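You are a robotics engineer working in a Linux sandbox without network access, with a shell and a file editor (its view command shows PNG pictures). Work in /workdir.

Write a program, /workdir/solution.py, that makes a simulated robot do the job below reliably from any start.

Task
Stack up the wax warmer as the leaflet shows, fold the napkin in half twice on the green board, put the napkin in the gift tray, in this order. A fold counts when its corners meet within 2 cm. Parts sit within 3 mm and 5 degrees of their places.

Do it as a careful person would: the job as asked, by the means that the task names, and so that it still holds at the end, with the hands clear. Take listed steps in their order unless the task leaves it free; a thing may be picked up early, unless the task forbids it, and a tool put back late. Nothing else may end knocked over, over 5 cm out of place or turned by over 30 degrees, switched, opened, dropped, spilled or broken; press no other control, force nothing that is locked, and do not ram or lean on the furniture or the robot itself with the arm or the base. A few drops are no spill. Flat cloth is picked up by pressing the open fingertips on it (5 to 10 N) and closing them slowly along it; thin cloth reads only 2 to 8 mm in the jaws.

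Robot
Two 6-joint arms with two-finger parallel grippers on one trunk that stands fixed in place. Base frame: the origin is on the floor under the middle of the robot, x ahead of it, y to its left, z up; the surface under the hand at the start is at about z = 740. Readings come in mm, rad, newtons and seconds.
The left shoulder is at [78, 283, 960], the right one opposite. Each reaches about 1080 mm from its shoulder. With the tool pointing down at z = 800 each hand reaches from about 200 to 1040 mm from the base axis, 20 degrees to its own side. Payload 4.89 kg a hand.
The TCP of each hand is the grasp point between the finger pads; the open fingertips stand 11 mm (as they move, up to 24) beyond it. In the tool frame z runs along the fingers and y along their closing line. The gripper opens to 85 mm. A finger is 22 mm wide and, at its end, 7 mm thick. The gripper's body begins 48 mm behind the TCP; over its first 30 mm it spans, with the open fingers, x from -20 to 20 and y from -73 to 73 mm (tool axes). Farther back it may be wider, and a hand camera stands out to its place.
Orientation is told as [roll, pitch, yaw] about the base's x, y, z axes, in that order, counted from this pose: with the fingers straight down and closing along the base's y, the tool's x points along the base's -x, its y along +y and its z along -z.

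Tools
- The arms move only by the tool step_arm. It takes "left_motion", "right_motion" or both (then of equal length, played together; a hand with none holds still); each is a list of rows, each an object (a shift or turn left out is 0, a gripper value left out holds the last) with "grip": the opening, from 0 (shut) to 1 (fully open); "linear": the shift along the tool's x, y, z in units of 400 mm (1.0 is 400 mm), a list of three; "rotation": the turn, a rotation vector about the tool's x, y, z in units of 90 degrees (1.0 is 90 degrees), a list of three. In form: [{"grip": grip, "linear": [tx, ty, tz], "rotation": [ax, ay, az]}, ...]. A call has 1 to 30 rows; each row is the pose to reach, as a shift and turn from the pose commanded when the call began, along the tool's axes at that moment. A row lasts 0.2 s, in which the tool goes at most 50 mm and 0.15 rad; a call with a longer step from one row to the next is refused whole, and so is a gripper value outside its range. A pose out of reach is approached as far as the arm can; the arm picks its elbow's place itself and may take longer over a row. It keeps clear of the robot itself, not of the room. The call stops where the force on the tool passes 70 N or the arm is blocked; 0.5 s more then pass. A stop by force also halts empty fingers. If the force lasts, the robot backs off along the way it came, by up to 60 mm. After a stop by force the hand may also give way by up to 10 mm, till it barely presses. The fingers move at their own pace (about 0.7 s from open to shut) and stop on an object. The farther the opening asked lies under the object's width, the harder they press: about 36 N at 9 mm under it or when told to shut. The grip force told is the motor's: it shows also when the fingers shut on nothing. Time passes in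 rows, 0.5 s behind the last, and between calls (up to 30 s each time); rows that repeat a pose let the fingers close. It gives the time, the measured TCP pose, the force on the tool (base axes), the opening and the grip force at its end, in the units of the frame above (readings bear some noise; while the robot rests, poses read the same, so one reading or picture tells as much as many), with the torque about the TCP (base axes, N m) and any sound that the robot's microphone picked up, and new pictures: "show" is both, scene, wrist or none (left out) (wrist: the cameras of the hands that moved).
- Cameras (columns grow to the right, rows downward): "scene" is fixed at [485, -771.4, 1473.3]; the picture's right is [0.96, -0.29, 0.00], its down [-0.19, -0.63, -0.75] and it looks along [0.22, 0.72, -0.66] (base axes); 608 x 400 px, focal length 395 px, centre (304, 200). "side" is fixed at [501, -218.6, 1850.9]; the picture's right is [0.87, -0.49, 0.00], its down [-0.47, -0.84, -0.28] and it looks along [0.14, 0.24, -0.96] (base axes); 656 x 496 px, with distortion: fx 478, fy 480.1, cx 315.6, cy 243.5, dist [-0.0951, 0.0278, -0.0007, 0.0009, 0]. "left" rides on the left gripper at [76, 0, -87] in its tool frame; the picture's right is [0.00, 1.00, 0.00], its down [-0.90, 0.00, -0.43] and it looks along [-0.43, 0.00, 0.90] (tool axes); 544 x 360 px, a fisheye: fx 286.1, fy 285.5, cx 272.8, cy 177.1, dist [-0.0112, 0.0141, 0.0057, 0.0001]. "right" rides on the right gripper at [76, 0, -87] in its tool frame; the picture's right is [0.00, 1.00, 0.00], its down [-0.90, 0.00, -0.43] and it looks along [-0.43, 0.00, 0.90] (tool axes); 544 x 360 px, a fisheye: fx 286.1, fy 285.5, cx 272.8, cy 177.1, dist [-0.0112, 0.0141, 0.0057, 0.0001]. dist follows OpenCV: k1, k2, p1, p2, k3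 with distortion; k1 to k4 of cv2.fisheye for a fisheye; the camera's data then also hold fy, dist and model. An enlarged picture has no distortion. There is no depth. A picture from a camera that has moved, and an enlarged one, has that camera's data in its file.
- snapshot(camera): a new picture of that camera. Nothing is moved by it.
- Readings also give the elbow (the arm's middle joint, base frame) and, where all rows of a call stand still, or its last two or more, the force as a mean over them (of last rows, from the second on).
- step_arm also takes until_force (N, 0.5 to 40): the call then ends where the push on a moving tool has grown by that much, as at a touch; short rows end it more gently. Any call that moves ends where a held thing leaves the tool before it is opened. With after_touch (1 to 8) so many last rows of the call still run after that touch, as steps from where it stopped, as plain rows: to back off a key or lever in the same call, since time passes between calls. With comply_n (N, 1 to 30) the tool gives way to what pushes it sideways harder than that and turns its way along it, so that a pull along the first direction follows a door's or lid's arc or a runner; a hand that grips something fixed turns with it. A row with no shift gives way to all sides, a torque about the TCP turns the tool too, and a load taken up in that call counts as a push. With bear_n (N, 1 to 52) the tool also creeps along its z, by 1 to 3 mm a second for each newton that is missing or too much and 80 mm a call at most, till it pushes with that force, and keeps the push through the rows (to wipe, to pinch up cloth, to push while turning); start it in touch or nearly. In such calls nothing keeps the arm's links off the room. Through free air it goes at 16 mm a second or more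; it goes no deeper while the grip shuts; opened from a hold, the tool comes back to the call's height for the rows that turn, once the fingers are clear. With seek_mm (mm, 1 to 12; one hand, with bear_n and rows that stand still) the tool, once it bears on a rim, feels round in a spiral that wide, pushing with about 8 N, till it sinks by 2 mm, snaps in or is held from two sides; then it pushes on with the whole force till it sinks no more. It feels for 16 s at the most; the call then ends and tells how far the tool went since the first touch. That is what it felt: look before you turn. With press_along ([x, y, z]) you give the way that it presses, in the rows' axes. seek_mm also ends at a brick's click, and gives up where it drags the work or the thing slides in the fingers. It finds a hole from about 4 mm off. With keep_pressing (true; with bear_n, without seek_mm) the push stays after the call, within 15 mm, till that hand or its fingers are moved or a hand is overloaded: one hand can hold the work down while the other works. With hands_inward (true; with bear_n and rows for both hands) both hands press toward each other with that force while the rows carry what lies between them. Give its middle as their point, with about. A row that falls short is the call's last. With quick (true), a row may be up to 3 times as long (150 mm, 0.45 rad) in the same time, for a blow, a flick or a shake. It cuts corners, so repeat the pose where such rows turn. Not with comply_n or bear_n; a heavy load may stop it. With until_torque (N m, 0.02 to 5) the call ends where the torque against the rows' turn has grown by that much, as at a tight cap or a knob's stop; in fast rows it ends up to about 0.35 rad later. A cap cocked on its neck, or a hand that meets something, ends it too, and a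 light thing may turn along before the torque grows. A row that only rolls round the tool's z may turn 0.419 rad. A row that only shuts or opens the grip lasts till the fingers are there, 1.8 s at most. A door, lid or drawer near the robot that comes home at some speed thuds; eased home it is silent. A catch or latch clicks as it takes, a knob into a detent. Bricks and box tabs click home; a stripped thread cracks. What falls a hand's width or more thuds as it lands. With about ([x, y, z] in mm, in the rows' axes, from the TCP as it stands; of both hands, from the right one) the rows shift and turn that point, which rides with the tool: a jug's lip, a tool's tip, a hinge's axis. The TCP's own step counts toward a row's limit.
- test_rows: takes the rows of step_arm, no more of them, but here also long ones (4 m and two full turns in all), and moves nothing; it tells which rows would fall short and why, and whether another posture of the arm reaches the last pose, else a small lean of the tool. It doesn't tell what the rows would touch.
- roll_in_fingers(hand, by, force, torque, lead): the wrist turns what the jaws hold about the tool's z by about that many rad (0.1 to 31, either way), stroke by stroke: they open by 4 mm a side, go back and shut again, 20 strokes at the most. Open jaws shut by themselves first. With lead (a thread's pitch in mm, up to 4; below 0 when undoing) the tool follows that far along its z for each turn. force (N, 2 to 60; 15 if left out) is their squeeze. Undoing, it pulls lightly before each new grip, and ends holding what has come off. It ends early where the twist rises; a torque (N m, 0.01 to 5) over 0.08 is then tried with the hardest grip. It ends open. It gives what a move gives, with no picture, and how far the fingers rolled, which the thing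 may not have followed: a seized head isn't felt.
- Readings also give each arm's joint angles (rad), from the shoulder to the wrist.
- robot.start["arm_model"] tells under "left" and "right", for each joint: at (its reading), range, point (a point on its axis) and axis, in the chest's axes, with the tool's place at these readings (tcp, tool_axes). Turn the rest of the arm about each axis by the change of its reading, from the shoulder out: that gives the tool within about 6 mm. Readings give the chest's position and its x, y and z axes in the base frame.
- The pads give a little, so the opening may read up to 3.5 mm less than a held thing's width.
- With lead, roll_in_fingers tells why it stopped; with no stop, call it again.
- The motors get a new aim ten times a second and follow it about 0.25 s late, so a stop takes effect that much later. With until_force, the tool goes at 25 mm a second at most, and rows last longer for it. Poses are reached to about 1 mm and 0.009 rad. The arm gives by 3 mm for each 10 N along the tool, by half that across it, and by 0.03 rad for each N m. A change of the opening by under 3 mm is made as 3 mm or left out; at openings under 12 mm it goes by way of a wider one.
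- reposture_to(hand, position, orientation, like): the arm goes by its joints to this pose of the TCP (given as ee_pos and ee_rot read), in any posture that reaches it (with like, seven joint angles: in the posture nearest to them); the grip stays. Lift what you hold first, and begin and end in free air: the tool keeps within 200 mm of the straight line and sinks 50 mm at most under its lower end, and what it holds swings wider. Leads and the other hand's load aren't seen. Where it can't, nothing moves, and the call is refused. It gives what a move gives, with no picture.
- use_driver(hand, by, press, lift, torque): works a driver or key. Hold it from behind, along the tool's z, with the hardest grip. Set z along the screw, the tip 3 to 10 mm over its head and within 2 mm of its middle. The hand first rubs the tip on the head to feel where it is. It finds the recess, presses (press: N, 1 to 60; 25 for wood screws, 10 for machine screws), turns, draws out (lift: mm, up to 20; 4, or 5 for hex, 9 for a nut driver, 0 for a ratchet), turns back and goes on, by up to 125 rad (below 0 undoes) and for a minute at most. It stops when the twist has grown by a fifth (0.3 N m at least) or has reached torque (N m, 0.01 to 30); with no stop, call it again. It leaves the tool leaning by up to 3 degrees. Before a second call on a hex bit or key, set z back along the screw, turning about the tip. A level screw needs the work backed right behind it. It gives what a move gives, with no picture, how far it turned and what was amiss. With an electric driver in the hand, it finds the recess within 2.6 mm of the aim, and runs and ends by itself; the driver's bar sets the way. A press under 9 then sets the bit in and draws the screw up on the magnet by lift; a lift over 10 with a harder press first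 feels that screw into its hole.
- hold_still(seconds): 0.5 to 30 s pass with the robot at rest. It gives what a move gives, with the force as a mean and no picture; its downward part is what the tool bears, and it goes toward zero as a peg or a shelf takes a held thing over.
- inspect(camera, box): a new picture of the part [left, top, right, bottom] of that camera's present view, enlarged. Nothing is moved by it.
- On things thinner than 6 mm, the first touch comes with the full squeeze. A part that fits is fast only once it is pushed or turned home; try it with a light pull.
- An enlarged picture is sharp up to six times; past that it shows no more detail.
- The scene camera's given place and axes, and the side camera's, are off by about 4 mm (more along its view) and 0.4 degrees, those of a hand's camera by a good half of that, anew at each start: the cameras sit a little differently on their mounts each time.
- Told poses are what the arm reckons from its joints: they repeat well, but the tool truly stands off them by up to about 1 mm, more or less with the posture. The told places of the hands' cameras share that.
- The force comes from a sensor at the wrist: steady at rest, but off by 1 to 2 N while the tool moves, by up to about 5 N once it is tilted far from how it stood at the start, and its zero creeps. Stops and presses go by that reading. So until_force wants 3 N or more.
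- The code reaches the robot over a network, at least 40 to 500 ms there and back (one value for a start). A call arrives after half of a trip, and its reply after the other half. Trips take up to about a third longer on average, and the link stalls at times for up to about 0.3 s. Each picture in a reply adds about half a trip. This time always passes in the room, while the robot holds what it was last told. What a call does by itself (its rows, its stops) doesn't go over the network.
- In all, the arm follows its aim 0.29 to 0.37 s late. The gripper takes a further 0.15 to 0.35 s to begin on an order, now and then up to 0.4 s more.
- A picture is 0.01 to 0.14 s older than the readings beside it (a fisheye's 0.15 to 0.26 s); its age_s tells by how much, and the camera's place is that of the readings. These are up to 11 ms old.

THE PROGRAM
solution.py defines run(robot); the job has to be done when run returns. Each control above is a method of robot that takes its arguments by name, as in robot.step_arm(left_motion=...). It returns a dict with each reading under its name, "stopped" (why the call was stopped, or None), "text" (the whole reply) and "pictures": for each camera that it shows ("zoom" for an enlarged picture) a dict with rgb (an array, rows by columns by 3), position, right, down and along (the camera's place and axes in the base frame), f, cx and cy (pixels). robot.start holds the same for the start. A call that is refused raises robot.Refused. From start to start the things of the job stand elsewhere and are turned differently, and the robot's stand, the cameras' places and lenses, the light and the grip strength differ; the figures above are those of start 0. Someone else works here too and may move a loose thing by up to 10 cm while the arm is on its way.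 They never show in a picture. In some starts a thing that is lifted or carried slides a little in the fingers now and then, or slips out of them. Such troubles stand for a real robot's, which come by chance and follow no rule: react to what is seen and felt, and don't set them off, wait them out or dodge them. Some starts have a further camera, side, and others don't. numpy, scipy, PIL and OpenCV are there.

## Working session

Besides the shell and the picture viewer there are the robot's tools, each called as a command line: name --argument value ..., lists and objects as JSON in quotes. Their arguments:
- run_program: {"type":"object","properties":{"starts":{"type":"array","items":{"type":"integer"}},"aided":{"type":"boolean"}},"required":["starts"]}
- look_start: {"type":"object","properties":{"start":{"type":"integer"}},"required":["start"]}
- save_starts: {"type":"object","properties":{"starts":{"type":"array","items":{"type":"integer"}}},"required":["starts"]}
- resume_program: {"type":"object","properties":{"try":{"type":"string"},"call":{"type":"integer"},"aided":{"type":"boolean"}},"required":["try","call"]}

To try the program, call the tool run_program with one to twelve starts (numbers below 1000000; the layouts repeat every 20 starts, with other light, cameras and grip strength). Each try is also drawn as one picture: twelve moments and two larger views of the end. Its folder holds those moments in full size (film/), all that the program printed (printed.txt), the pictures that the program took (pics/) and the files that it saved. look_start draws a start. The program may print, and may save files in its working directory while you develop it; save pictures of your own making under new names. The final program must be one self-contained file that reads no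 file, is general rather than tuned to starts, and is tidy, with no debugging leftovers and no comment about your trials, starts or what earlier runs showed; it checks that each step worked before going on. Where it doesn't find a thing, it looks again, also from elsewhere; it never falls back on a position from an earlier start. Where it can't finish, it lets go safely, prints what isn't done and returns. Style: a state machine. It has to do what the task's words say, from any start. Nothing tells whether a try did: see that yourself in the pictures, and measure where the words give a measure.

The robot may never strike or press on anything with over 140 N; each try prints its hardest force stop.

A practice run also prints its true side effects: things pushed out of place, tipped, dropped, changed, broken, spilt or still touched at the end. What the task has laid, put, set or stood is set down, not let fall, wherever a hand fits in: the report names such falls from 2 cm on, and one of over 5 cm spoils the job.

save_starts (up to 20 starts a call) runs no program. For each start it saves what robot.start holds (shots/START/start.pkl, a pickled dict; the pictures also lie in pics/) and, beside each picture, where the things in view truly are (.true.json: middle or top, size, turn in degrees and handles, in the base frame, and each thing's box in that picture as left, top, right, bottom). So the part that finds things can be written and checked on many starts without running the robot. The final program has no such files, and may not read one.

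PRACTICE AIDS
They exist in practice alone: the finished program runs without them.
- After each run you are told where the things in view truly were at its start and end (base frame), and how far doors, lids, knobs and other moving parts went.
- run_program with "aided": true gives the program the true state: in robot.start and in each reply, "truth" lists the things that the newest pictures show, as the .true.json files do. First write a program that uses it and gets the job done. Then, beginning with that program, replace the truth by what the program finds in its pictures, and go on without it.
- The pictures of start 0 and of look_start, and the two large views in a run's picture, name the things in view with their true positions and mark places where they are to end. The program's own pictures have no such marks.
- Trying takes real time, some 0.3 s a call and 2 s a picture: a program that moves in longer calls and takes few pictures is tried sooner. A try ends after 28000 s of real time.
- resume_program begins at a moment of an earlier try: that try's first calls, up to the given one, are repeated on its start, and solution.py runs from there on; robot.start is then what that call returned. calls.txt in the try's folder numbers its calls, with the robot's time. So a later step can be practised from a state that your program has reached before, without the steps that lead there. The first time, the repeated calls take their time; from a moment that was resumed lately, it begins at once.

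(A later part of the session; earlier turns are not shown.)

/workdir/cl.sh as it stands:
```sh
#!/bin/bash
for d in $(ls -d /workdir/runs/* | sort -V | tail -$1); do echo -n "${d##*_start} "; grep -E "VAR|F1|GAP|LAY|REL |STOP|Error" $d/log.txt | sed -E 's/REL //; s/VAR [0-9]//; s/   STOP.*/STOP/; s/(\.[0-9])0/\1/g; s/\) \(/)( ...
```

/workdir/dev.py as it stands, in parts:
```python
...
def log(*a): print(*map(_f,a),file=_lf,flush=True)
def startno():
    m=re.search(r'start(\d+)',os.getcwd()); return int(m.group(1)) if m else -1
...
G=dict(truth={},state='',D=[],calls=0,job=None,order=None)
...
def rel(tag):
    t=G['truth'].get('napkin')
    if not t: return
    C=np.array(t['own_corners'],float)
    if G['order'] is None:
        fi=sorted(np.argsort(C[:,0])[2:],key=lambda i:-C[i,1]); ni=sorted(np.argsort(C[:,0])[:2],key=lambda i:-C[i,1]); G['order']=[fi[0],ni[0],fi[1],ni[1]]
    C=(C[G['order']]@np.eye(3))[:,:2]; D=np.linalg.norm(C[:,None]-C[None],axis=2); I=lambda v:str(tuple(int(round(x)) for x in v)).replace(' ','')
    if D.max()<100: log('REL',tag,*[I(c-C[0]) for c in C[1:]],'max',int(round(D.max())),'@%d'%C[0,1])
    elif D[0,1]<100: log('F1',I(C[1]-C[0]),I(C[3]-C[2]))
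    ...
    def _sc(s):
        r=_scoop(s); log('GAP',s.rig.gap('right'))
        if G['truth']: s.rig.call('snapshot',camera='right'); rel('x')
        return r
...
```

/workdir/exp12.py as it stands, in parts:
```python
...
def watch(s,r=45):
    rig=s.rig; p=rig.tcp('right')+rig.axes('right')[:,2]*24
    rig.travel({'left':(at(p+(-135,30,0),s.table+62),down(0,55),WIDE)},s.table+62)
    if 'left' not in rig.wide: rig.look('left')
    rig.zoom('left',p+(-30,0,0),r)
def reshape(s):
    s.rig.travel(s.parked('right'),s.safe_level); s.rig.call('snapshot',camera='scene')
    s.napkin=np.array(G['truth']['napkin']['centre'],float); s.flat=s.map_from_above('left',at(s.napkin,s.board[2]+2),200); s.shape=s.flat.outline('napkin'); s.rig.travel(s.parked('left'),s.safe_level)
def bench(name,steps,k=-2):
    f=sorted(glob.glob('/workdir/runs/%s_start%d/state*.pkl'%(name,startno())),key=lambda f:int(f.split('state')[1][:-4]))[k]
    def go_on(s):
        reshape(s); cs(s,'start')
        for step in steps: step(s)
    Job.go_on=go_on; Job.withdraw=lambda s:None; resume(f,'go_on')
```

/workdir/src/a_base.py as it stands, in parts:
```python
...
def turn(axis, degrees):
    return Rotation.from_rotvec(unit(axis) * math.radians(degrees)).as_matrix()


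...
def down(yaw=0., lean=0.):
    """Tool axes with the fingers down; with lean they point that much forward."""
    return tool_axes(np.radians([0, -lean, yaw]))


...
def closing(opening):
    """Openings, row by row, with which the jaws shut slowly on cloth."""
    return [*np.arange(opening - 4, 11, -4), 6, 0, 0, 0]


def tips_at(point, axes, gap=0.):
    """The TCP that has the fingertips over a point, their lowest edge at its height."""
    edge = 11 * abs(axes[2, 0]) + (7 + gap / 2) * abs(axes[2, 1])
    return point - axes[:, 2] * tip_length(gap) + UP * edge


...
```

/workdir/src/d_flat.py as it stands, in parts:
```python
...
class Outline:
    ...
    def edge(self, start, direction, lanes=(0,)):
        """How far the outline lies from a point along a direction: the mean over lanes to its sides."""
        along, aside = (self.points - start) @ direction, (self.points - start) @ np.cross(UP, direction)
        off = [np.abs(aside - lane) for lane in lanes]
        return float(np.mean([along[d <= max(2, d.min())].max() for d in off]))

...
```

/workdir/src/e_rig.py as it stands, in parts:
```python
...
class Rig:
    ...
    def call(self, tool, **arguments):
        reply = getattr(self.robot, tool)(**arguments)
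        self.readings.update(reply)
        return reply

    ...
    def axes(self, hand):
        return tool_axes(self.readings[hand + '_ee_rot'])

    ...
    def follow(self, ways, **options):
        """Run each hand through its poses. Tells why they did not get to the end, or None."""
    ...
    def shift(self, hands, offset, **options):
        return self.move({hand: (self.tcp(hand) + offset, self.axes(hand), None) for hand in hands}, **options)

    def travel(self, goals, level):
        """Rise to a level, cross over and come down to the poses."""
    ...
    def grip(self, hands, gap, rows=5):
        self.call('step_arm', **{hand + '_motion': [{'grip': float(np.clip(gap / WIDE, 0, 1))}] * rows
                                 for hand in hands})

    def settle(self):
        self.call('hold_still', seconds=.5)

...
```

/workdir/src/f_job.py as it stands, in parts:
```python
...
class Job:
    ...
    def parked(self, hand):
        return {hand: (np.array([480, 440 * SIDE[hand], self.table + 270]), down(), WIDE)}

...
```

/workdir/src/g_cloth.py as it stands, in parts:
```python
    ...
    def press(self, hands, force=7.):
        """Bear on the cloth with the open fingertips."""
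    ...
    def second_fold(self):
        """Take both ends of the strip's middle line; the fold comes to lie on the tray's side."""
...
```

run_program --starts '[1142,1144,1147,1151,1153,1154,1155,1157]' --aided true

```text
start 1142: the program ran to its end; ended at 383 s after 184 calls; force stops 0; side effects: none; picture: runs/102_start1142/film.png
truly, at the start (base frame, mm): warmer foot middle [743.0, 181.0, 750.0], turned 16.0 degrees; tealight cup middle [598.0, 156.0, 749.0], turned 165.0 degrees; tealight middle [848.0, 404.0, 756.0], turned -18.0 degrees; warmer sleeve middle [710.0, 287.0, 775.0], turned -91.0 degrees; copper collar middle [896.0, 222.0, 749.0], turned 101.0 degrees; melting dish middle [928.0, 312.0, 750.0], turned 38.0 degrees; wax tart middle [628.0, 260.0, 748.0], turned 148.0 degrees; pierced dome middle [624.0, 411.0, 760.0], turned 13.0 degrees; napkin middle [749.0, -82.0, 744.0], its own corners [[588.0, 46.0, 745.0], [619.0, -233.0, 745.0], [902.0, -206.0, 745.0], [870.0, 74.0, 745.0]], 100% lying open; green board top [760.0, -70.0, 744.0], turned -90.0 degrees; gift tray top [684.0, -377.0, 745.0], turned -92.0 degrees; gift tray middle [684.0, -377.0, 751.0], turned -92.0 degrees
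truly, at the end (base frame, mm): warmer foot middle [743.0, 181.0, 750.0], turned 16.0 degrees; tealight cup middle [598.0, 156.0, 749.0], turned 165.0 degrees; tealight middle [848.0, 404.0, 756.0], turned -18.0 degrees; warmer sleeve middle [710.0, 287.0, 775.0], turned -91.0 degrees; copper collar middle [896.0, 222.0, 749.0], turned 101.0 degrees; melting dish middle [928.0, 312.0, 750.0], turned 38.0 degrees; wax tart middle [628.0, 260.0, 748.0], turned 148.0 degrees; pierced dome middle [624.0, 411.0, 760.0], turned 13.0 degrees; napkin middle [689.0, -374.0, 748.0], its own corners [[626.0, -293.0, 747.0], [642.0, -298.0, 746.0], [648.0, -290.0, 746.0], [644.0, -288.0, 748.0]], 29% lying open; green board top [760.0, -70.0, 744.0], turned -90.0 degrees; gift tray top [684.0, -377.0, 745.0], turned -92.0 degrees; gift tray middle [684.0, -377.0, 751.0], turned -92.0 degrees; wax tablet middle [755.0, 670.0, 789.0], turned -82.0 degrees
Done: stack the wax warmer
Done: fold the napkin twice
Done: put the napkin in the gift tray

start 1144: the program ran to its end; ended at 398 s after 184 calls; force stops 0; side effects: none; picture: runs/102_start1144/film.png
truly, at the start (base frame, mm): warmer foot middle [710.0, 198.0, 750.0], turned -101.0 degrees; tealight cup middle [586.0, 279.0, 749.0], turned 157.0 degrees; tealight middle [853.0, 237.0, 756.0], turned 144.0 degrees; warmer sleeve middle [808.0, 434.0, 775.0], turned -10.0 degrees; copper collar middle [771.0, 308.0, 749.0], turned -12.0 degrees; melting dish middle [863.0, 341.0, 750.0], turned 36.0 degrees; wax tart middle [526.0, 217.0, 748.0], turned 88.0 degrees; pierced dome middle [598.0, 404.0, 760.0], turned 116.0 degrees; napkin middle [735.0, -79.0, 744.0], its own corners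 [[593.0, 70.0, 745.0], [585.0, -211.0, 745.0], [869.0, -223.0, 745.0], [876.0, 58.0, 745.0]], 100% lying open; green board top [710.0, -70.0, 744.0], turned -90.0 degrees; gift tray top [743.0, -371.0, 745.0], turned -91.0 degrees; wax tablet middle [705.0, 670.0, 789.0], turned -82.0 degrees; gift tray middle [743.0, -371.0, 751.0], turned -91.0 degrees; folded class t-shirt middle [752.0, 677.0, 771.0], turned -89.0 degrees; folded class t-shirt middle [744.0, 669.0, 750.0], turned -91.0 degrees
truly, at the end (base frame, mm): warmer foot middle [710.0, 198.0, 750.0], turned -101.0 degrees; tealight cup middle [586.0, 279.0, 749.0], turned 157.0 degrees; tealight middle [853.0, 237.0, 756.0], turned 144.0 degrees; warmer sleeve middle [808.0, 434.0, 775.0], turned -10.0 degrees; copper collar middle [771.0, 308.0, 749.0], turned -12.0 degrees; melting dish middle [863.0, 341.0, 750.0], turned 36.0 degrees; wax tart middle [526.0, 217.0, 748.0], turned 88.0 degrees; pierced dome middle [598.0, 404.0, 760.0], turned 116.0 degrees; napkin middle [750.0, -371.0, 748.0], its own corners [[684.0, -296.0, 748.0], [688.0, -299.0, 746.0], [696.0, -296.0, 747.0], [693.0, -296.0, 747.0]], 28% lying open; green board top [710.0, -70.0, 744.0], turned -90.0 degrees; gift tray top [743.0, -371.0, 745.0], turned -91.0 degrees; gift tray middle [743.0, -371.0, 751.0], turned -91.0 degrees; wax tablet middle [705.0, 670.0, 789.0], turned -82.0 degrees; folded class t-shirt middle [752.0, 677.0, 771.0], turned -89.0 degrees; folded class t-shirt middle [744.0, 669.0, 750.0], turned -91.0 degrees
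Done: stack the wax warmer
Done: fold the napkin twice
Done: put the napkin in the gift tray

start 1147: the program ran to its end; ended at 333 s after 183 calls; force stops 0; side effects: none; picture: runs/102_start1147/film.png
truly, at the start (base frame, mm): warmer foot middle [636.0, 286.0, 750.0], turned -152.0 degrees; tealight cup middle [746.0, 153.0, 749.0], turned -97.0 degrees; tealight middle [785.0, 236.0, 756.0], turned 50.0 degrees; warmer sleeve middle [760.0, 330.0, 775.0], turned -53.0 degrees; copper collar middle [746.0, 481.0, 749.0], turned 53.0 degrees; melting dish middle [876.0, 267.0, 750.0], turned 101.0 degrees; wax tart middle [632.0, 447.0, 748.0], turned -145.0 degrees; pierced dome middle [875.0, 364.0, 760.0], turned 10.0 degrees; napkin middle [780.0, -79.0, 744.0], its own corners [[626.0, 58.0, 745.0], [642.0, -222.0, 745.0], [925.0, -212.0, 745.0], [909.0, 69.0, 745.0]], 100% lying open; green board top [760.0, -70.0, 744.0], turned -90.0 degrees; gift tray top [787.0, -393.0, 745.0], turned -84.0 degrees; gift tray middle [787.0, -393.0, 751.0], turned -84.0 degrees
truly, at the end (base frame, mm): warmer foot middle [636.0, 286.0, 750.0], turned -152.0 degrees; tealight cup middle [746.0, 153.0, 749.0], turned -97.0 degrees; tealight middle [785.0, 236.0, 756.0], turned 50.0 degrees; warmer sleeve middle [760.0, 330.0, 775.0], turned -53.0 degrees; copper collar middle [746.0, 481.0, 749.0], turned 53.0 degrees; melting dish middle [876.0, 267.0, 750.0], turned 101.0 degrees; wax tart middle [632.0, 447.0, 748.0], turned -145.0 degrees; pierced dome middle [875.0, 364.0, 760.0], turned 10.0 degrees; napkin middle [800.0, -394.0, 748.0], its own corners [[730.0, -321.0, 748.0], [735.0, -323.0, 746.0], [745.0, -320.0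, 747.0], [740.0, -321.0, 748.0]], 28% lying open; green board top [760.0, -70.0, 744.0], turned -90.0 degrees; gift tray top [787.0, -393.0, 745.0], turned -84.0 degrees; gift tray middle [787.0, -393.0, 751.0], turned -84.0 degrees; wax tablet middle [755.0, 670.0, 789.0], turned -82.0 degrees
Done: stack the wax warmer
Done: fold the napkin twice
Done: put the napkin in the gift tray

start 1151: the program ran to its end; ended at 382 s after 184 calls; force stops 0; side effects: none; picture: runs/102_start1151/film.png
truly, at the start (base frame, mm): warmer foot middle [735.0, 266.0, 750.0], turned 47.0 degrees; tealight cup middle [675.0, 430.0, 749.0], turned -20.0 degrees; tealight middle [937.0, 512.0, 756.0], turned 103.0 degrees; warmer sleeve middle [665.0, 515.0, 775.0], turned -119.0 degrees; copper collar middle [874.0, 277.0, 749.0], turned 70.0 degrees; melting dish middle [787.0, 411.0, 750.0], turned -56.0 degrees; wax tart middle [609.0, 394.0, 748.0], turned 169.0 degrees; pierced dome middle [900.0, 426.0, 760.0], turned -139.0 degrees; napkin middle [732.0, 6.0, 744.0], its own corners [[588.0, 154.0, 745.0], [584.0, -128.0, 745.0], [868.0, -137.0, 745.0], [871.0, 145.0, 745.0]], 100% lying open; green board top [760.0, 30.0, 744.0], turned -90.0 degrees; gift tray top [743.0, -293.0, 745.0], turned -94.0 degrees; gift tray middle [743.0, -293.0, 751.0], turned -94.0 degrees
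truly, at the end (base frame, mm): warmer foot middle [735.0, 266.0, 750.0], turned 47.0 degrees; tealight cup middle [675.0, 430.0, 749.0], turned -20.0 degrees; tealight middle [937.0, 512.0, 756.0], turned 103.0 degrees; warmer sleeve middle [665.0, 515.0, 775.0], turned -119.0 degrees; copper collar middle [874.0, 277.0, 749.0], turned 70.0 degrees; melting dish middle [787.0, 411.0, 750.0], turned -56.0 degrees; wax tart middle [609.0, 394.0, 748.0], turned 169.0 degrees; pierced dome middle [900.0, 426.0, 760.0], turned -139.0 degrees; napkin middle [747.0, -304.0, 748.0], its own corners [[681.0, -230.0, 746.0], [702.0, -219.0, 746.0], [710.0, -217.0, 746.0], [692.0, -229.0, 746.0]], 29% lying open; green board top [760.0, 30.0, 744.0], turned -90.0 degrees; gift tray top [743.0, -296.0, 745.0], turned -95.0 degrees; gift tray middle [743.0, -296.0, 751.0], turned -95.0 degrees
Done: stack the wax warmer
Done: fold the napkin twice
Done: put the napkin in the gift tray

start 1153: the program ran to its end; ended at 463 s after 224 calls; force stops 0; side effects: none; picture: runs/102_start1153/film.png
truly, at the start (base frame, mm): warmer foot middle [763.0, 259.0, 750.0], turned -79.0 degrees; tealight cup middle [645.0, 275.0, 749.0], turned 24.0 degrees; tealight middle [970.0, 331.0, 756.0], turned 123.0 degrees; warmer sleeve middle [681.0, 406.0, 775.0], turned -102.0 degrees; copper collar middle [864.0, 216.0, 749.0], turned -91.0 degrees; melting dish middle [862.0, 313.0, 750.0], turned 92.0 degrees; wax tart middle [861.0, 447.0, 748.0], turned 42.0 degrees; pierced dome middle [955.0, 425.0, 760.0], turned 161.0 degrees; napkin middle [736.0, -41.0, 744.0], its own corners [[593.0, 108.0, 745.0], [587.0, -173.0, 745.0], [870.0, -185.0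, 745.0], [876.0, 97.0, 745.0]], 100% lying open; green board top [760.0, -20.0, 744.0], turned -90.0 degrees; gift tray top [707.0, -343.0, 745.0], turned -87.0 degrees; gift tray middle [707.0, -343.0, 751.0], turned -87.0 degrees
truly, at the end (base frame, mm): warmer foot middle [768.0, 333.0, 750.0], turned -83.0 degrees; tealight cup middle [645.0, 275.0, 749.0], turned 24.0 degrees; tealight middle [970.0, 331.0, 756.0], turned 123.0 degrees; warmer sleeve middle [681.0, 406.0, 775.0], turned -102.0 degrees; copper collar middle [864.0, 216.0, 749.0], turned -91.0 degrees; melting dish middle [862.0, 313.0, 750.0], turned 92.0 degrees; wax tart middle [861.0, 447.0, 748.0], turned 42.0 degrees; pierced dome middle [955.0, 425.0, 760.0], turned 161.0 degrees; napkin middle [710.0, -340.0, 748.0], its own corners [[636.0, -271.0, 748.0], [640.0, -275.0, 746.0], [647.0, -273.0, 747.0], [644.0, -271.0, 748.0]], 26% lying open; green board top [760.0, -20.0, 744.0], turned -90.0 degrees; gift tray top [707.0, -343.0, 745.0], turned -87.0 degrees; gift tray middle [707.0, -343.0, 751.0], turned -87.0 degrees; wax tablet middle [755.0, 720.0, 789.0], turned -82.0 degrees
Done: stack the wax warmer
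Done: fold the napkin twice
Done: put the napkin in the gift tray

start 1154: the program ran to its end; ended at 339 s after 183 calls; force stops 0; side effects: none; picture: runs/102_start1154/film.png
truly, at the start (base frame, mm): warmer foot middle [737.0, 162.0, 750.0], turned 81.0 degrees; tealight cup middle [613.0, 452.0, 749.0], turned 75.0 degrees; tealight middle [766.0, 309.0, 756.0], turned 24.0 degrees; warmer sleeve middle [699.0, 422.0, 775.0], turned 98.0 degrees; copper collar middle [596.0, 174.0, 749.0], turned -145.0 degrees; melting dish middle [835.0, 428.0, 750.0], turned 110.0 degrees; wax tart middle [662.0, 325.0, 748.0], turned -92.0 degrees; pierced dome middle [852.0, 287.0, 760.0], turned -63.0 degrees; napkin middle [694.0, -66.0, 744.0], its own corners [[545.0, 76.0, 745.0], [551.0, -205.0, 745.0], [835.0, -203.0, 745.0], [828.0, 78.0, 745.0]], 100% lying open; green board top [710.0, -70.0, 744.0], turned -90.0 degrees; gift tray top [761.0, -380.0, 745.0], turned -94.0 degrees; gift tray middle [761.0, -380.0, 751.0], turned -94.0 degrees; wax tablet middle [705.0, 670.0, 789.0], turned -82.0 degrees
truly, at the end (base frame, mm): warmer foot middle [738.0, 162.0, 750.0], turned 81.0 degrees; tealight cup middle [613.0, 452.0, 749.0], turned 75.0 degrees; tealight middle [766.0, 309.0, 756.0], turned 24.0 degrees; warmer sleeve middle [699.0, 422.0, 775.0], turned 98.0 degrees; copper collar middle [596.0, 174.0, 749.0], turned -145.0 degrees; melting dish middle [835.0, 428.0, 750.0], turned 110.0 degrees; wax tart middle [662.0, 325.0, 748.0], turned -92.0 degrees; pierced dome middle [852.0, 287.0, 760.0], turned -63.0 degrees; napkin middle [776.0, -394.0, 748.0], its own corners [[714.0, -315.0, 747.0], [726.0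, -314.0, 746.0], [737.0, -308.0, 746.0], [725.0, -316.0, 747.0]], 28% lying open; green board top [710.0, -70.0, 744.0], turned -90.0 degrees; gift tray top [761.0, -383.0, 745.0], turned -95.0 degrees; gift tray middle [761.0, -383.0, 751.0], turned -95.0 degrees; wax tablet middle [705.0, 670.0, 789.0], turned -82.0 degrees; folded class t-shirt middle [752.0, 677.0, 771.0], turned -89.0 degrees; folded class t-shirt middle [744.0, 669.0, 750.0], turned -91.0 degrees
Done: stack the wax warmer
Done: fold the napkin twice
Done: put the napkin in the gift tray

start 1155: the program ran to its end; ended at 337 s after 184 calls; force stops 0; side effects: none; picture: runs/102_start1155/film.png
truly, at the start (base frame, mm): warmer foot middle [762.0, 337.0, 750.0], turned -64.0 degrees; tealight cup middle [757.0, 457.0, 749.0], turned 173.0 degrees; tealight middle [641.0, 515.0, 756.0], turned 71.0 degrees; warmer sleeve middle [583.0, 337.0, 775.0], turned -1.0 degrees; copper collar middle [877.0, 292.0, 749.0], turned 94.0 degrees; melting dish middle [615.0, 250.0, 750.0], turned -174.0 degrees; wax tart middle [644.0, 441.0, 748.0], turned -14.0 degrees; pierced dome middle [841.0, 555.0, 760.0], turned -71.0 degrees; napkin middle [764.0, 6.0, 744.0], its own corners [[629.0, 162.0, 745.0], [608.0, -119.0, 745.0], [891.0, -144.0, 745.0], [911.0, 136.0, 745.0]], 100% lying open; green board top [760.0, 30.0, 744.0], turned -90.0 degrees; gift tray top [770.0, -272.0, 745.0], turned -87.0 degrees; gift tray middle [770.0, -272.0, 751.0], turned -87.0 degrees
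truly, at the end (base frame, mm): warmer foot middle [762.0, 337.0, 750.0], turned -64.0 degrees; tealight cup middle [757.0, 457.0, 749.0], turned 173.0 degrees; tealight middle [641.0, 515.0, 756.0], turned 71.0 degrees; warmer sleeve middle [583.0, 337.0, 775.0], turned -1.0 degrees; copper collar middle [877.0, 292.0, 749.0], turned 94.0 degrees; melting dish middle [615.0, 250.0, 750.0], turned -174.0 degrees; wax tart middle [644.0, 441.0, 748.0], turned -14.0 degrees; pierced dome middle [841.0, 555.0, 760.0], turned -71.0 degrees; napkin middle [776.0, -277.0, 748.0], its own corners [[706.0, -205.0, 748.0], [711.0, -207.0, 746.0], [719.0, -204.0, 747.0], [715.0, -206.0, 748.0]], 28% lying open; green board top [760.0, 30.0, 744.0], turned -90.0 degrees; gift tray top [770.0, -272.0, 745.0], turned -87.0 degrees; gift tray middle [770.0, -272.0, 751.0], turned -87.0 degrees
Done: stack the wax warmer
Done: fold the napkin twice
Done: put the napkin in the gift tray

start 1157: the program ran to its end; ended at 344 s after 183 calls; force stops 0; side effects: none; picture: runs/102_start1157/film.png
truly, at the start (base frame, mm): warmer foot middle [834.0, 193.0, 750.0], turned -96.0 degrees; tealight cup middle [598.0, 283.0, 749.0], turned 113.0 degrees; tealight middle [724.0, 201.0, 756.0], turned -142.0 degrees; warmer sleeve middle [611.0, 173.0, 775.0], turned 175.0 degrees; copper collar middle [962.0, 352.0, 749.0], turned -81.0 degrees; melting dish middle [794.0, 298.0, 750.0], turned -67.0 degrees; wax tart middle [789.0, 382.0, 748.0], turned 87.0 degrees; pierced dome middle [702.0, 450.0, 760.0], turned -52.0 degrees; napkin middle [769.0, -88.0, 744.0], its own corners [[640.0, 73.0, 745.0], [609.0, -206.0, 745.0], [890.0, -242.0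, 745.0], [921.0, 38.0, 745.0]], 100% lying open; green board top [760.0, -70.0, 744.0], turned -90.0 degrees; gift tray top [686.0, -404.0, 745.0], turned -90.0 degrees; gift tray middle [686.0, -404.0, 751.0], turned -90.0 degrees
truly, at the end (base frame, mm): warmer foot middle [834.0, 193.0, 750.0], turned -96.0 degrees; tealight cup middle [598.0, 283.0, 749.0], turned 113.0 degrees; tealight middle [724.0, 201.0, 756.0], turned -142.0 degrees; warmer sleeve middle [611.0, 173.0, 775.0], turned 175.0 degrees; copper collar middle [962.0, 352.0, 749.0], turned -81.0 degrees; melting dish middle [794.0, 298.0, 750.0], turned -67.0 degrees; wax tart middle [789.0, 382.0, 748.0], turned 87.0 degrees; pierced dome middle [702.0, 450.0, 760.0], turned -52.0 degrees; napkin middle [700.0, -403.0, 749.0], its own corners [[625.0, -333.0, 746.0], [650.0, -336.0, 746.0], [665.0, -313.0, 746.0], [658.0, -312.0, 746.0]], 30% lying open; green board top [760.0, -70.0, 744.0], turned -90.0 degrees; gift tray top [686.0, -404.0, 745.0], turned -90.0 degrees; gift tray middle [686.0, -404.0, 751.0], turned -90.0 degrees; wax tablet middle [755.0, 670.0, 789.0], turned -82.0 degrees
Done: stack the wax warmer
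Done: fold the napkin twice
Done: put the napkin in the gift tray
```

```bash
cd /workdir; bash cl.sh 8 200
```

```text
1142 g2.0 2.0|F1 (-6,3)(-1,4)|g2.4 5.2|(-12,-1)(17,-11)(16,-23)=36|(-9,2)(10,-4)(6,-15)=23|g1.6|x (-10,1)(10,-4)(6,-16)=23|T(-18,-5)(4,-2)(-2,-10)=22|T(-18,-5)(4,-2)(-2,-10)=22|
1144 g2.0 2.0|F1 (-4,2)(-1,2)|g4.4 3.6|(-11,-2)(7,-4)(-2,-14)=18|(-9,0)(3,-1)(-6,-10)=13|g11.2|x (-9,0)(3,-1)(-5,-9)=12|T(-9,0)(3,0)(-5,-3)=12|T(-9,0)(3,0)(-5,-3)=12|
1147 g2.1 2.1|F1 (-4,4)(-1,4)|g4.7 5.7|(-11,-2)(8,-4)(-5,-15)=19|(-9,-1)(5,-1)(-7,-10)=15|g11.2|x (-10,-1)(5,0)(-7,-10)=16|T(-10,0)(5,1)(-5,-2)=15|T(-10,0)(5,1)(-5,-2)=15|
1151 g1.9 1.9|F1 (-5,3)(0,3)|g3.6 4.8|(-11,-2)(7,-4)(0,-12)=18|(-7,0)(3,-1)(-4,-8)=10|g2.4|x (-17,-9)(3,1)(-4,-6)=22|T(-11,-1)(18,12)(10,10)=32|T(-11,-1)(18,12)(10,10)=32|
1153 g2.1 2.1|F1 (-8,1)(-1,2)|g2.3 2.9|(-11,-1)(7,-5)(-1,-13)=18|(-8,-1)(3,-2)(-5,-9)=11|g2.3|x (-10,0)(2,-3)(-6,-9)=12|T(-8,0)(3,-2)(-4,-4)=11|T(-8,0)(3,-2)(-4,-4)=11|
1154 g2.0 2.0|F1 (-6,3)(1,2)|g2.9 6.0|(-10,0)(8,-4)(-3,-14)=18|(-9,-1)(4,-1)(-7,-9)=14|g2.3|x (-16,-6)(5,1)(-5,-7)=22|T(-11,1)(12,8)(1,2)=24|T(-11,1)(12,8)(1,2)=24|
1155 g1.9 1.9|F1 (-4,3)(-4,3)|g4.1 6.0|(-10,-1)(9,-1)(-2,-14)=19|(-10,-1)(4,1)(-7,-11)=16|g11.3|x (-10,-2)(4,0)(-7,-11)=16|T(-9,1)(4,2)(-4,-1)=13|T(-9,1)(4,2)(-4,-1)=13|
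1157 g2.0 2.0|F1 (-9,3)(-4,1)|g4.3 2.4|(-12,1)(14,-5)(10,-32)=40|(-9,1)(9,-1)(2,-27)=30|g2.0|x (-9,1)(8,-1)(2,-28)=31|T(-33,-21)(7,-1)(-8,-24)=45|T(-33,-21)(7,-1)(-8,-24)=45|
```

```bash
cd /workdir; for d in runs/102_start11{51,57}; do echo "${d##*_start}:$(ls $d | grep state | sed 's/state//; s/.pkl//' | sort -n | tr '\n' ' ')"; done; cat >> exp14.py <<'E'
def lay_log(s):
    def absc(tag):
        s.rig.call('snapshot',camera='scene'); C=np.array(G['truth']['napkin']['own_corners'],float)[G['order']]
        p=s.rig.tcp('left')+s.rig.axes('left')[:,2]*24; I=lambda v:'(%d,%d,%d)'%tuple(np.round(v))
        log('LAY',tag,'y%d h%d'%(p[1],p[2]-745),''.join(I(c-at(p,745)) for c in C))
    def draw(ways):
        n=len(next(iter(ways.values()))); absc('s')
        for a in range(0,n,3):
            s.rig.follow({h:w[a:a+3] for h,w in ways.items()}); absc('')
    s.draw=draw; s.second_fold(); cs(s,'laid')
def scoop2(s,xo=0,push=38,opening=30,roll=50,ask=7,hold=None,pic=True,adv=0):
    rig,n=s.rig,s.shape; axes=turn(n.ahead,roll)@down(n.yaw)
    fold=at(n.centre-n.left*n.edge(n.centre+n.ahead*xo,-n.left,(-10,0,10))+n.ahead*xo,s.board[2])
    outside=fold+n.left*(opening/2*math.cos(math.radians(roll))-16)
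    if hold:
        p=at(fold+n.left*hold,s.board[2]+4); ax=turn(n.ahead,-15)@down(n.yaw+90)
        rig.travel({'left':(tips_at(p+UP*7,ax,50),ax,50)},s.safe_level); s.press(['left'],5)
    rig.travel({'right':(tips_at(outside+UP*8,axes,opening),axes,opening)},s.table+70); rig.settle()
    rig.shift(['right'],-UP*14,step=3,until_force=3); rig.settle(); rig.shift(['right'],UP*.6,dwell=1)
    rig.shift(['right'],n.left*push,step=5,dwell=2)
    if pic and not hold: watch(s,42)
    gaps=[g for g in closing(opening) if g>ask]+[ask]*4
    rig.follow({'right':[(rig.tcp('right')+n.left*adv*(opening-g)/(opening-ask),axes,g) for g in gaps]})
    if hold: rig.shift(['left'],UP*50,step=15); rig.travel(s.parked('left'),s.safe_level)
    if pic: watch(s,42)
    cs(s,'%s g%.1f'%((xo,push,opening,roll,ask,hold),rig.gap('right')))
    rig.grip(['right'],opening); rig.shift(['right'],-n.left*35+UP*3,step=8); rig.shift(['right'],UP*60)
    rig.travel(s.parked('left'),s.safe_level)
    rig.shift(['right'],UP*0); reshape(s)
def sc(**k): return lambda s:scoop2(s,**k)
E
cat > solution.py <<'E'
import glob,sys
exec(''.join(open(f).read() for f in sorted(glob.glob('/workdir/src/*.py'))))
exec(open('/workdir/dev.py').read())
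for _e in (12,14): exec(open('/workdir/exp%d.py'%_e).read())
FI=8; FY=0; NI=20; NY=2; TE=2; XS=999
if startno()==1157: bench('102',[lay_log],1)
else: bench('102',[sc(push=30),sc(hold=85,push=34),sc(xo=-45,push=30)],3)
E
```

```text
1151:54 77 104 124 153 173 
1157:54 76 103 123 152 172 
```

```bash
cd /workdir; ls; wc -l src/*.py; cat solution.py
```

```text
__pycache__
base.py
cl.sh
cloth.py
counter.txt
cr.sh
dat.py
dev.py
exp1.py
exp10.py
exp11.py
exp12.py
exp13.py
exp14.py
exp2.py
exp3.py
exp4.py
exp5.py
exp6.py
exp7.py
exp8.py
exp9.py
harness_ctx7.py
last.sh
lg.sh
lib.py
log.txt
mont.py
mounts.pkl
pics
runs
s1.py
shots
sim.py
sm.sh
solution.py
src
src_ctx10
src_ctx6
src_ctx8
st.sh
start0
t1.py
t10.py
t11.py
t12.py
t13.py
t14.py
t15.py
t16.py
t17.py
t18.py
t19.py
t2.py
t20.py
t21.py
t22.py
t23.py
t24.py
t3.py
t4.py
t5.py
t6.py
t7.py
t8.py
t9.py
tr.py
v0.py
view
zm.sh
  153 src/a_base.py
   99 src/b_view.py
   91 src/c_parts.py
   71 src/d_flat.py
  110 src/e_rig.py
  338 src/f_job.py
  293 src/g_cloth.py
 1155 total
import glob,sys
exec(''.join(open(f).read() for f in sorted(glob.glob('/workdir/src/*.py'))))
exec(open('/workdir/dev.py').read())
for _e in (12,14): exec(open('/workdir/exp%d.py'%_e).read())
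FI=8; FY=0; NI=20; NY=2; TE=2; XS=999
if startno()==1157: bench('102',[lay_log],1)
else: bench('102',[sc(push=30),sc(hold=85,push=34),sc(xo=-45,push=30)],3)
```

```bash
cd /workdir; cat src/g_cloth.py
```

```text
    # ------------------------------------------------------------ looking at the napkin

    def map_from_above(self, hand, centre, half, step=1., height=235):
        """Two looks, since in one the fingers hide the far side."""
        y = max(centre[1], -130) if hand == 'left' else centre[1]
        views = [self.look_from(hand, at((min(centre[0] + dx, 810), y), self.table + height) + self.detour / 3)
                 for dx in (-40, 55)]
        if hand == 'right' and self.tray is None:
            self.rig.cameras[hand].learn_table(views, plane(at(self.board + (225, -150, 0), self.table), 35, 150, 4))
        return FlatMap(views, centre, half, step)

    def find_board(self):
        self.rig.grip(['left'], WIDE)
        middle = at((690, -20) if self.board is None else self.board, self.table + 4)
        board = self.map_from_above('left', middle, 330, 2., 290).outline('board', 'napkin', least=200)
        if board is None:
            return self.find_board
        self.board = board.centre
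        return self.find_tray if abs(board.size[0] - board.size[1]) < 20 else self.find_board

    def see_tray(self):
        middle = self.board - LEFT * 320 if self.tray is None else self.tray.centre
        tray = self.tray_in(self.map_from_above('right', at(middle, self.table + 20), 240, 2.))
        self.tray = tray or self.tray
        return tray

    def tray_in(self, flat):
        """The tray's outline, if it shows whole."""
        tray = flat.outline('tray', least=150)
        if tray and self.tray and any(tray.size < self.tray.size - 25):
            return None
        return tray

    def find_tray(self):
        self.rig.travel(self.parked('left'), self.safe_level)
        return self.see_napkin if self.see_tray() else self.find_tray

    def see_napkin(self):
        """How the napkin lies on the board says what is to be done next."""
        self.rig.travel(self.parked('right'), self.safe_level)
        middle = self.board if self.napkin is None else self.napkin
        self.flat = self.map_from_above('left', at(middle, self.board[2] + 2), 260)
        napkin = self.flat.outline('napkin')
        if napkin is None:
            self.napkin = None
            return self.see_napkin
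        if apart(napkin.centre, middle) > 70:
            self.napkin = napkin.centre
            return self.see_napkin
        self.napkin, self.shape = napkin.centre, napkin
        if self.spread is None:
            self.spread = napkin.size
        halved = tuple(napkin.size < .7 * self.spread)
        if halved == (False, False):
            return self.first_fold
        if halved == (True, False):
            return self.second_fold
        if halved == (True, True) and 'board' not in self.smoothed:
            return self.smooth_on_board
        if not self.in_quarters(napkin):
            raise GiveUp('the napkin lies crooked')
        self.done[1:] = STEPS[1:2]
        return self.to_tray

    def in_quarters(self, napkin):
        return all(napkin.size < self.spread / 2 + 25)

    # ------------------------------------------------------------ handling cloth

    def press(self, hands, force=7.):
        """Bear on the cloth with the open fingertips."""
        rig = self.rig
        idle = {hand: rig.push(hand) for hand in hands}
        sink = dict.fromkeys(hands, 7.)
        for _ in range(9):
            rig.follow({hand: [(rig.tcp(hand) - UP * sink[hand] * share, rig.axes(hand), None)
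                               for share in (1 / 3, 2 / 3, 1, 1, 1)] for hand in hands})
            push = {hand: rig.push(hand) - idle[hand] for hand in hands}
            if all(abs(push[hand] - force) < 1.5 for hand in hands):
                return
            sink = {hand: 2.5 if push[hand] < 1.5 else (force - push[hand]) * .35 for hand in hands}

    def pinch(self, spots, opening):
        """Pinch up the cloth at each hand's (point, axes)."""
        rig = self.rig
        for height in (45, 6):
            rig.go({hand: (tips_at(point + UP * height, axes), axes, opening) for hand, (point, axes) in spots.items()},
                   dwell=2)
        self.press(spots)
        rig.follow({hand: [(rig.tcp(hand) - rig.axes(hand)[:, 2] * (tip_length(gap) - tip_length(opening)),
                            rig.axes(hand), gap) for gap in closing(opening)] for hand in spots})
        rig.grip(spots, 0, rows=6)
        if self.pinched(spots):
            return True
        self.let_cloth_go(spots)
        return False

    def pinched(self, hands):
        return all(self.rig.gap(hand) > .7 for hand in hands)

    def draw(self, ways):
        """Follow the ways with pinched cloth, going on after a stop as long as the cloth is still held."""
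        for _ in range(4):
            if self.rig.follow(ways) is None or not self.pinched(ways):
                break
            hand = next(iter(ways))
            reached = int(np.argmin([length(pose[0] - self.rig.tcp(hand)) for pose in ways[hand]]))
            ways = {hand: way[reached:] for hand, way in ways.items()}

    def let_cloth_go(self, hands, opening=34.):
        rig = self.rig
        rise = {hand: UP * (2 + opening / 8 * abs(rig.axes(hand)[2, 1])) for hand in hands}
        rig.follow({hand: [(rig.tcp(hand) + rise[hand] * i, rig.axes(hand), opening * i / 4)
                           for i in (1, 2, 3, 4, 4, 4)] for hand in hands})
        rig.shift(hands, UP * 50, step=12)

    def laying_ways(self, starts, run, tilt, last_height):
        """Ways on which a hanging fold is drawn along and lowered, the fingers trailing by tilt."""
        hinge = turn(np.cross(UP, run), tilt)
        shares = np.linspace(0, 1, 25)
        heights = np.interp(shares, [0, .4, 1], [143, 103, last_height])
        return {hand: [(tips_at(point + run * share + UP * height, hinge @ axes), hinge @ axes, None)
                       for share, height in zip(shares, heights)] for hand, (point, axes) in starts.items()}

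    def hang_and_lay(self, spots, choices):
        """Lift the pinched line until both halves hang, then lay them along the first ways in reach."""
        rig = self.rig
        ways = next((ways for ways in choices
                     if all(in_reach(hand, *pose[:2]) for hand in ways for pose in ways[hand])), choices[-1])
        for height, step in ((40, 6), (146, 12)):
            rig.go({hand: (tips_at(point + UP * height, axes), axes, None) for hand, (point, axes) in spots.items()},
                   step=step)
        rig.go({hand: way[0] for hand, way in ways.items()}, step=12, dwell=4)
        self.draw({hand: way[1:] for hand, way in ways.items()})
        self.let_cloth_go(spots)

    # ------------------------------------------------------------ folding

    def first_fold(self):
        """Take the middles of the left and right edges; the fold comes to lie on the far side."""
        napkin, level = self.shape, self.board[2] + 1
        middles = {hand: at(napkin.corner(1, SIDE[hand]) + napkin.corner(-1, SIDE[hand]), 2 * level) / 2
                   for hand in HANDS}
        across = unit(middles['left'] - middles['right'])
        middles = {hand: middles[hand] + napkin.ahead * shift for hand, shift in zip(HANDS, (2.3, .5))}
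        spots = {hand: (middle + across * SIDE[hand] * (napkin.edge(middle, across * SIDE[hand]) - 17),
                        down(heading(across))) for hand, middle in middles.items()}
        self.rig.travel({hand: (tips_at(point + UP * 130, axes), axes, None) for hand, (point, axes) in spots.items()},
                        self.safe_level)
        if self.pinch(spots, 40):
            half = apart(spots['left'][0], spots['right'][0]) / 2
            middle = at((np.clip(480, self.board[0] - 180, self.board[0] - 100), self.board[1] - 15), level)
            starts = {hand: (middle + LEFT * SIDE[hand] * half, down(90)) for hand in HANDS}
            self.hang_and_lay(spots, [self.laying_ways(starts, AHEAD * 150, tilt, 7) for tilt in range(30, -1, -5)])
            self.napkin = middle + AHEAD * 85
        return self.see_napkin

    def second_fold(self):
        """Take both ends of the strip's middle line; the fold comes to lie on the tray's side."""
        rig, strip, level = self.rig, self.shape, self.board[2] + 3
        spots = {}
        for hand, end, inset, aside, lean in (('right', 1, FI, FY, -4), ('left', -1, NI, NY, 24)):
            outward = strip.ahead * end
            inside = self.flat.onto_stripe(strip.centre + outward * (strip.size[0] / 2 - 20), strip.left)
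            point = inside + outward * (strip.edge(inside, outward, (-20, 20)) - inset) + strip.left * aside
            spots[hand] = (at(point, level), down(strip.yaw, lean))
        above = {hand: (tips_at(point + UP * 110, axes), axes, None) for hand, (point, axes) in spots.items()}
        rig.travel({**above, 'left': (above['left'][0] + LEFT * 200 + UP * 60, *above['left'][1:])}, self.safe_level)
        rig.go(above)
        if self.pinch(spots, 42):
            half = apart(spots['left'][0], spots['right'][0]) / 2 + TE / 2
            fold_y = self.tray.centre[1] + 250
            choices = []
            for x in np.linspace(np.clip(self.tray.centre[0], self.board[0] - 85, min(self.board[0] + 85, strip.centre[0] + XS)),
                                 self.board[0] - 85, 12):
                starts = {'right': (at((x + half, fold_y + 190), level - 2), down(0, -4)),
                          'left': (at((x - half, fold_y + 190), level - 2), down(0, 24))}
                choices.append(self.laying_ways(starts, LEFT * -190, 30, 10))
            self.hang_and_lay(spots, choices)
            self.napkin = (rig.tcp('left') + rig.tcp('right')) / 2 + LEFT * 80
            rig.go({'right': (rig.tcp('right') + (0, -150, 100), down(), None),
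                    'left': (rig.tcp('left') + UP * 100, down(), None)})
        return self.see_napkin

    def smooth(self, napkin, floor):
        """Stroke the springy folds flat with the shut fingers, which also draws the upper layers even."""
        rig, axes = self.rig, down(napkin.yaw)
        meeting = at(napkin.centre + napkin.ahead * napkin.edge(napkin.centre, napkin.ahead, (-40, -30))
                     - napkin.left * napkin.edge(napkin.centre, -napkin.left, (30, 40)), floor)
        rig.travel({'right': (tips_at(meeting + UP * 110, axes), axes, 0)}, self.safe_level)
        for stroke in self.STROKES:
            start, end = (meeting + napkin.ahead * x + napkin.left * y for x, y in stroke)
            way = np.linspace(start + UP * 35, end + UP * 2, 12)
            rig.go({'right': (tips_at(way[0], axes), axes, 0)}, dwell=1)
            rig.follow({'right': [(tips_at(point, axes), axes, None) for point in (*way, way[-1], way[-1])]})
            rig.shift(['right'], UP * 45, step=9)
        rig.grip(['right'], WIDE)

    def smooth_on_board(self):
        self.rig.travel(self.parked('left'), self.safe_level)
        self.smooth(self.shape, self.board[2])
        self.smoothed.add('board')
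        return self.see_napkin

    # ------------------------------------------------------------ into the tray

    def scoop(self):
        """Slide one finger under the second fold and shut the jaws on all four layers."""
        rig, napkin, opening, roll = self.rig, self.shape, 30, 50
        axes = turn(napkin.ahead, roll) @ down(napkin.yaw)
        fold = at(napkin.centre - napkin.left * napkin.edge(napkin.centre, -napkin.left, (-10, 0, 10)), self.board[2])
        outside = fold + napkin.left * (opening / 2 * math.cos(math.radians(roll)) - 16)
        rig.travel({'right': (tips_at(outside + UP * 90, axes, opening), axes, opening)}, self.safe_level)
        rig.go({'right': (tips_at(outside + UP * 8, axes, opening), axes, opening)}, dwell=2)
        rig.shift(['right'], -UP * 14, step=3, until_force=3)
        rig.settle()
        rig.shift(['right'], UP * .6, dwell=1)
        rig.shift(['right'], napkin.left * (38 + 4 * min(self.attempt, 3)), step=5, dwell=2)
        rig.follow({'right': [(rig.tcp('right'), axes, gap) for gap in closing(opening)]})
        rig.grip(['right'], 0)
        return self.pinched(['right'])

    def slip_off(self):
        self.rig.grip(['right'], 22)
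        self.rig.shift(['right'], -self.rig.axes('right')[:, 2] * 50, step=8)

    def to_tray(self):
        """Draw the napkin by its second fold over the tray's rim, so that it trails flat behind."""
        rig, napkin = self.rig, self.shape
        rig.travel(self.parked('left'), self.safe_level)
        if not self.see_tray() and not self.attempt:
            return self.to_tray
        if not self.scoop():
            self.slip_off()
            return self.see_napkin
        grip = rig.tcp('right') + rig.axes('right')[:, 2] * tip_length(0)
        goal = at(self.tray.centre - self.tray.left * 53, self.table + 25)
        distance, way = apart(grip, goal), []
        marks = [0, min(40, .4 * distance), max(distance - 60, .5 * distance), distance]
        for share in np.linspace(0, 1, max(12, int(distance / 9) + 1))[1:]:
            height = np.interp(share * distance, marks, [grip[2], self.table + 56, self.table + 56, goal[2]])
            axes = turn(UP, napkin.yaw + (self.tray.yaw - napkin.yaw) * share) @ turn(AHEAD, 50 - 15 * share) @ down()
            tips = at(grip + (goal - grip) * (min(1, 2 * share), share, 0), height)
            way.append((tips - axes[:, 2] * tip_length(0), axes, None))
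        self.draw({'right': way})
        self.slip_off()
        return self.check_tray

    def check_tray(self):
        self.rig.grip(['right'], WIDE)
        flat = self.map_from_above('right', at(self.tray.centre, self.table + 10), 260)
        napkin = flat.outline('napkin')
        self.tray = self.tray_in(flat) or self.tray
        if napkin is None or self.tray.overhang(napkin) > 0:
            self.napkin = None if napkin is None else napkin.centre
            return self.see_napkin if self.attempt % 2 else self.check_tray
        if 'tray' not in self.smoothed:
            self.smooth(napkin, self.table + 5)
            self.smoothed.add('tray')
            return self.check_tray
        if not self.in_quarters(napkin):
            del self.done[1]
        self.done.append(STEPS[2])
        return None

    # ------------------------------------------------------------ the end

    def withdraw(self):
        """Set down whatever is still held, and take the hands clear."""
        rig = self.rig
        if self.held is not None:
            self.put_back()
        hands = [hand for hand in HANDS if .7 < rig.gap(hand) < 10]
        if hands:
            rig.shift(hands, UP * (self.table + 45 - min(rig.tcp(hand)[2] for hand in hands)), step=5, until_force=4)
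            self.let_cloth_go(hands)
        for hand in HANDS:
            rig.shift([hand], UP * max(0, self.safe_level - rig.tcp(hand)[2]), step=25)
        rig.move({**self.parked('left'), **self.parked('right')})


def run(robot):
    job = Job(robot)
    try:
        job.run()
    except (GiveUp, robot.Refused) as trouble:
        print('Stopped: %s.' % trouble)
    try:
        job.withdraw()
    except robot.Refused as trouble:
        print('The hands could not be taken clear: %s' % trouble)
    for step in STEPS:
        print('%s: %s' % ('Done' if step in job.done else 'NOT DONE', step))
```

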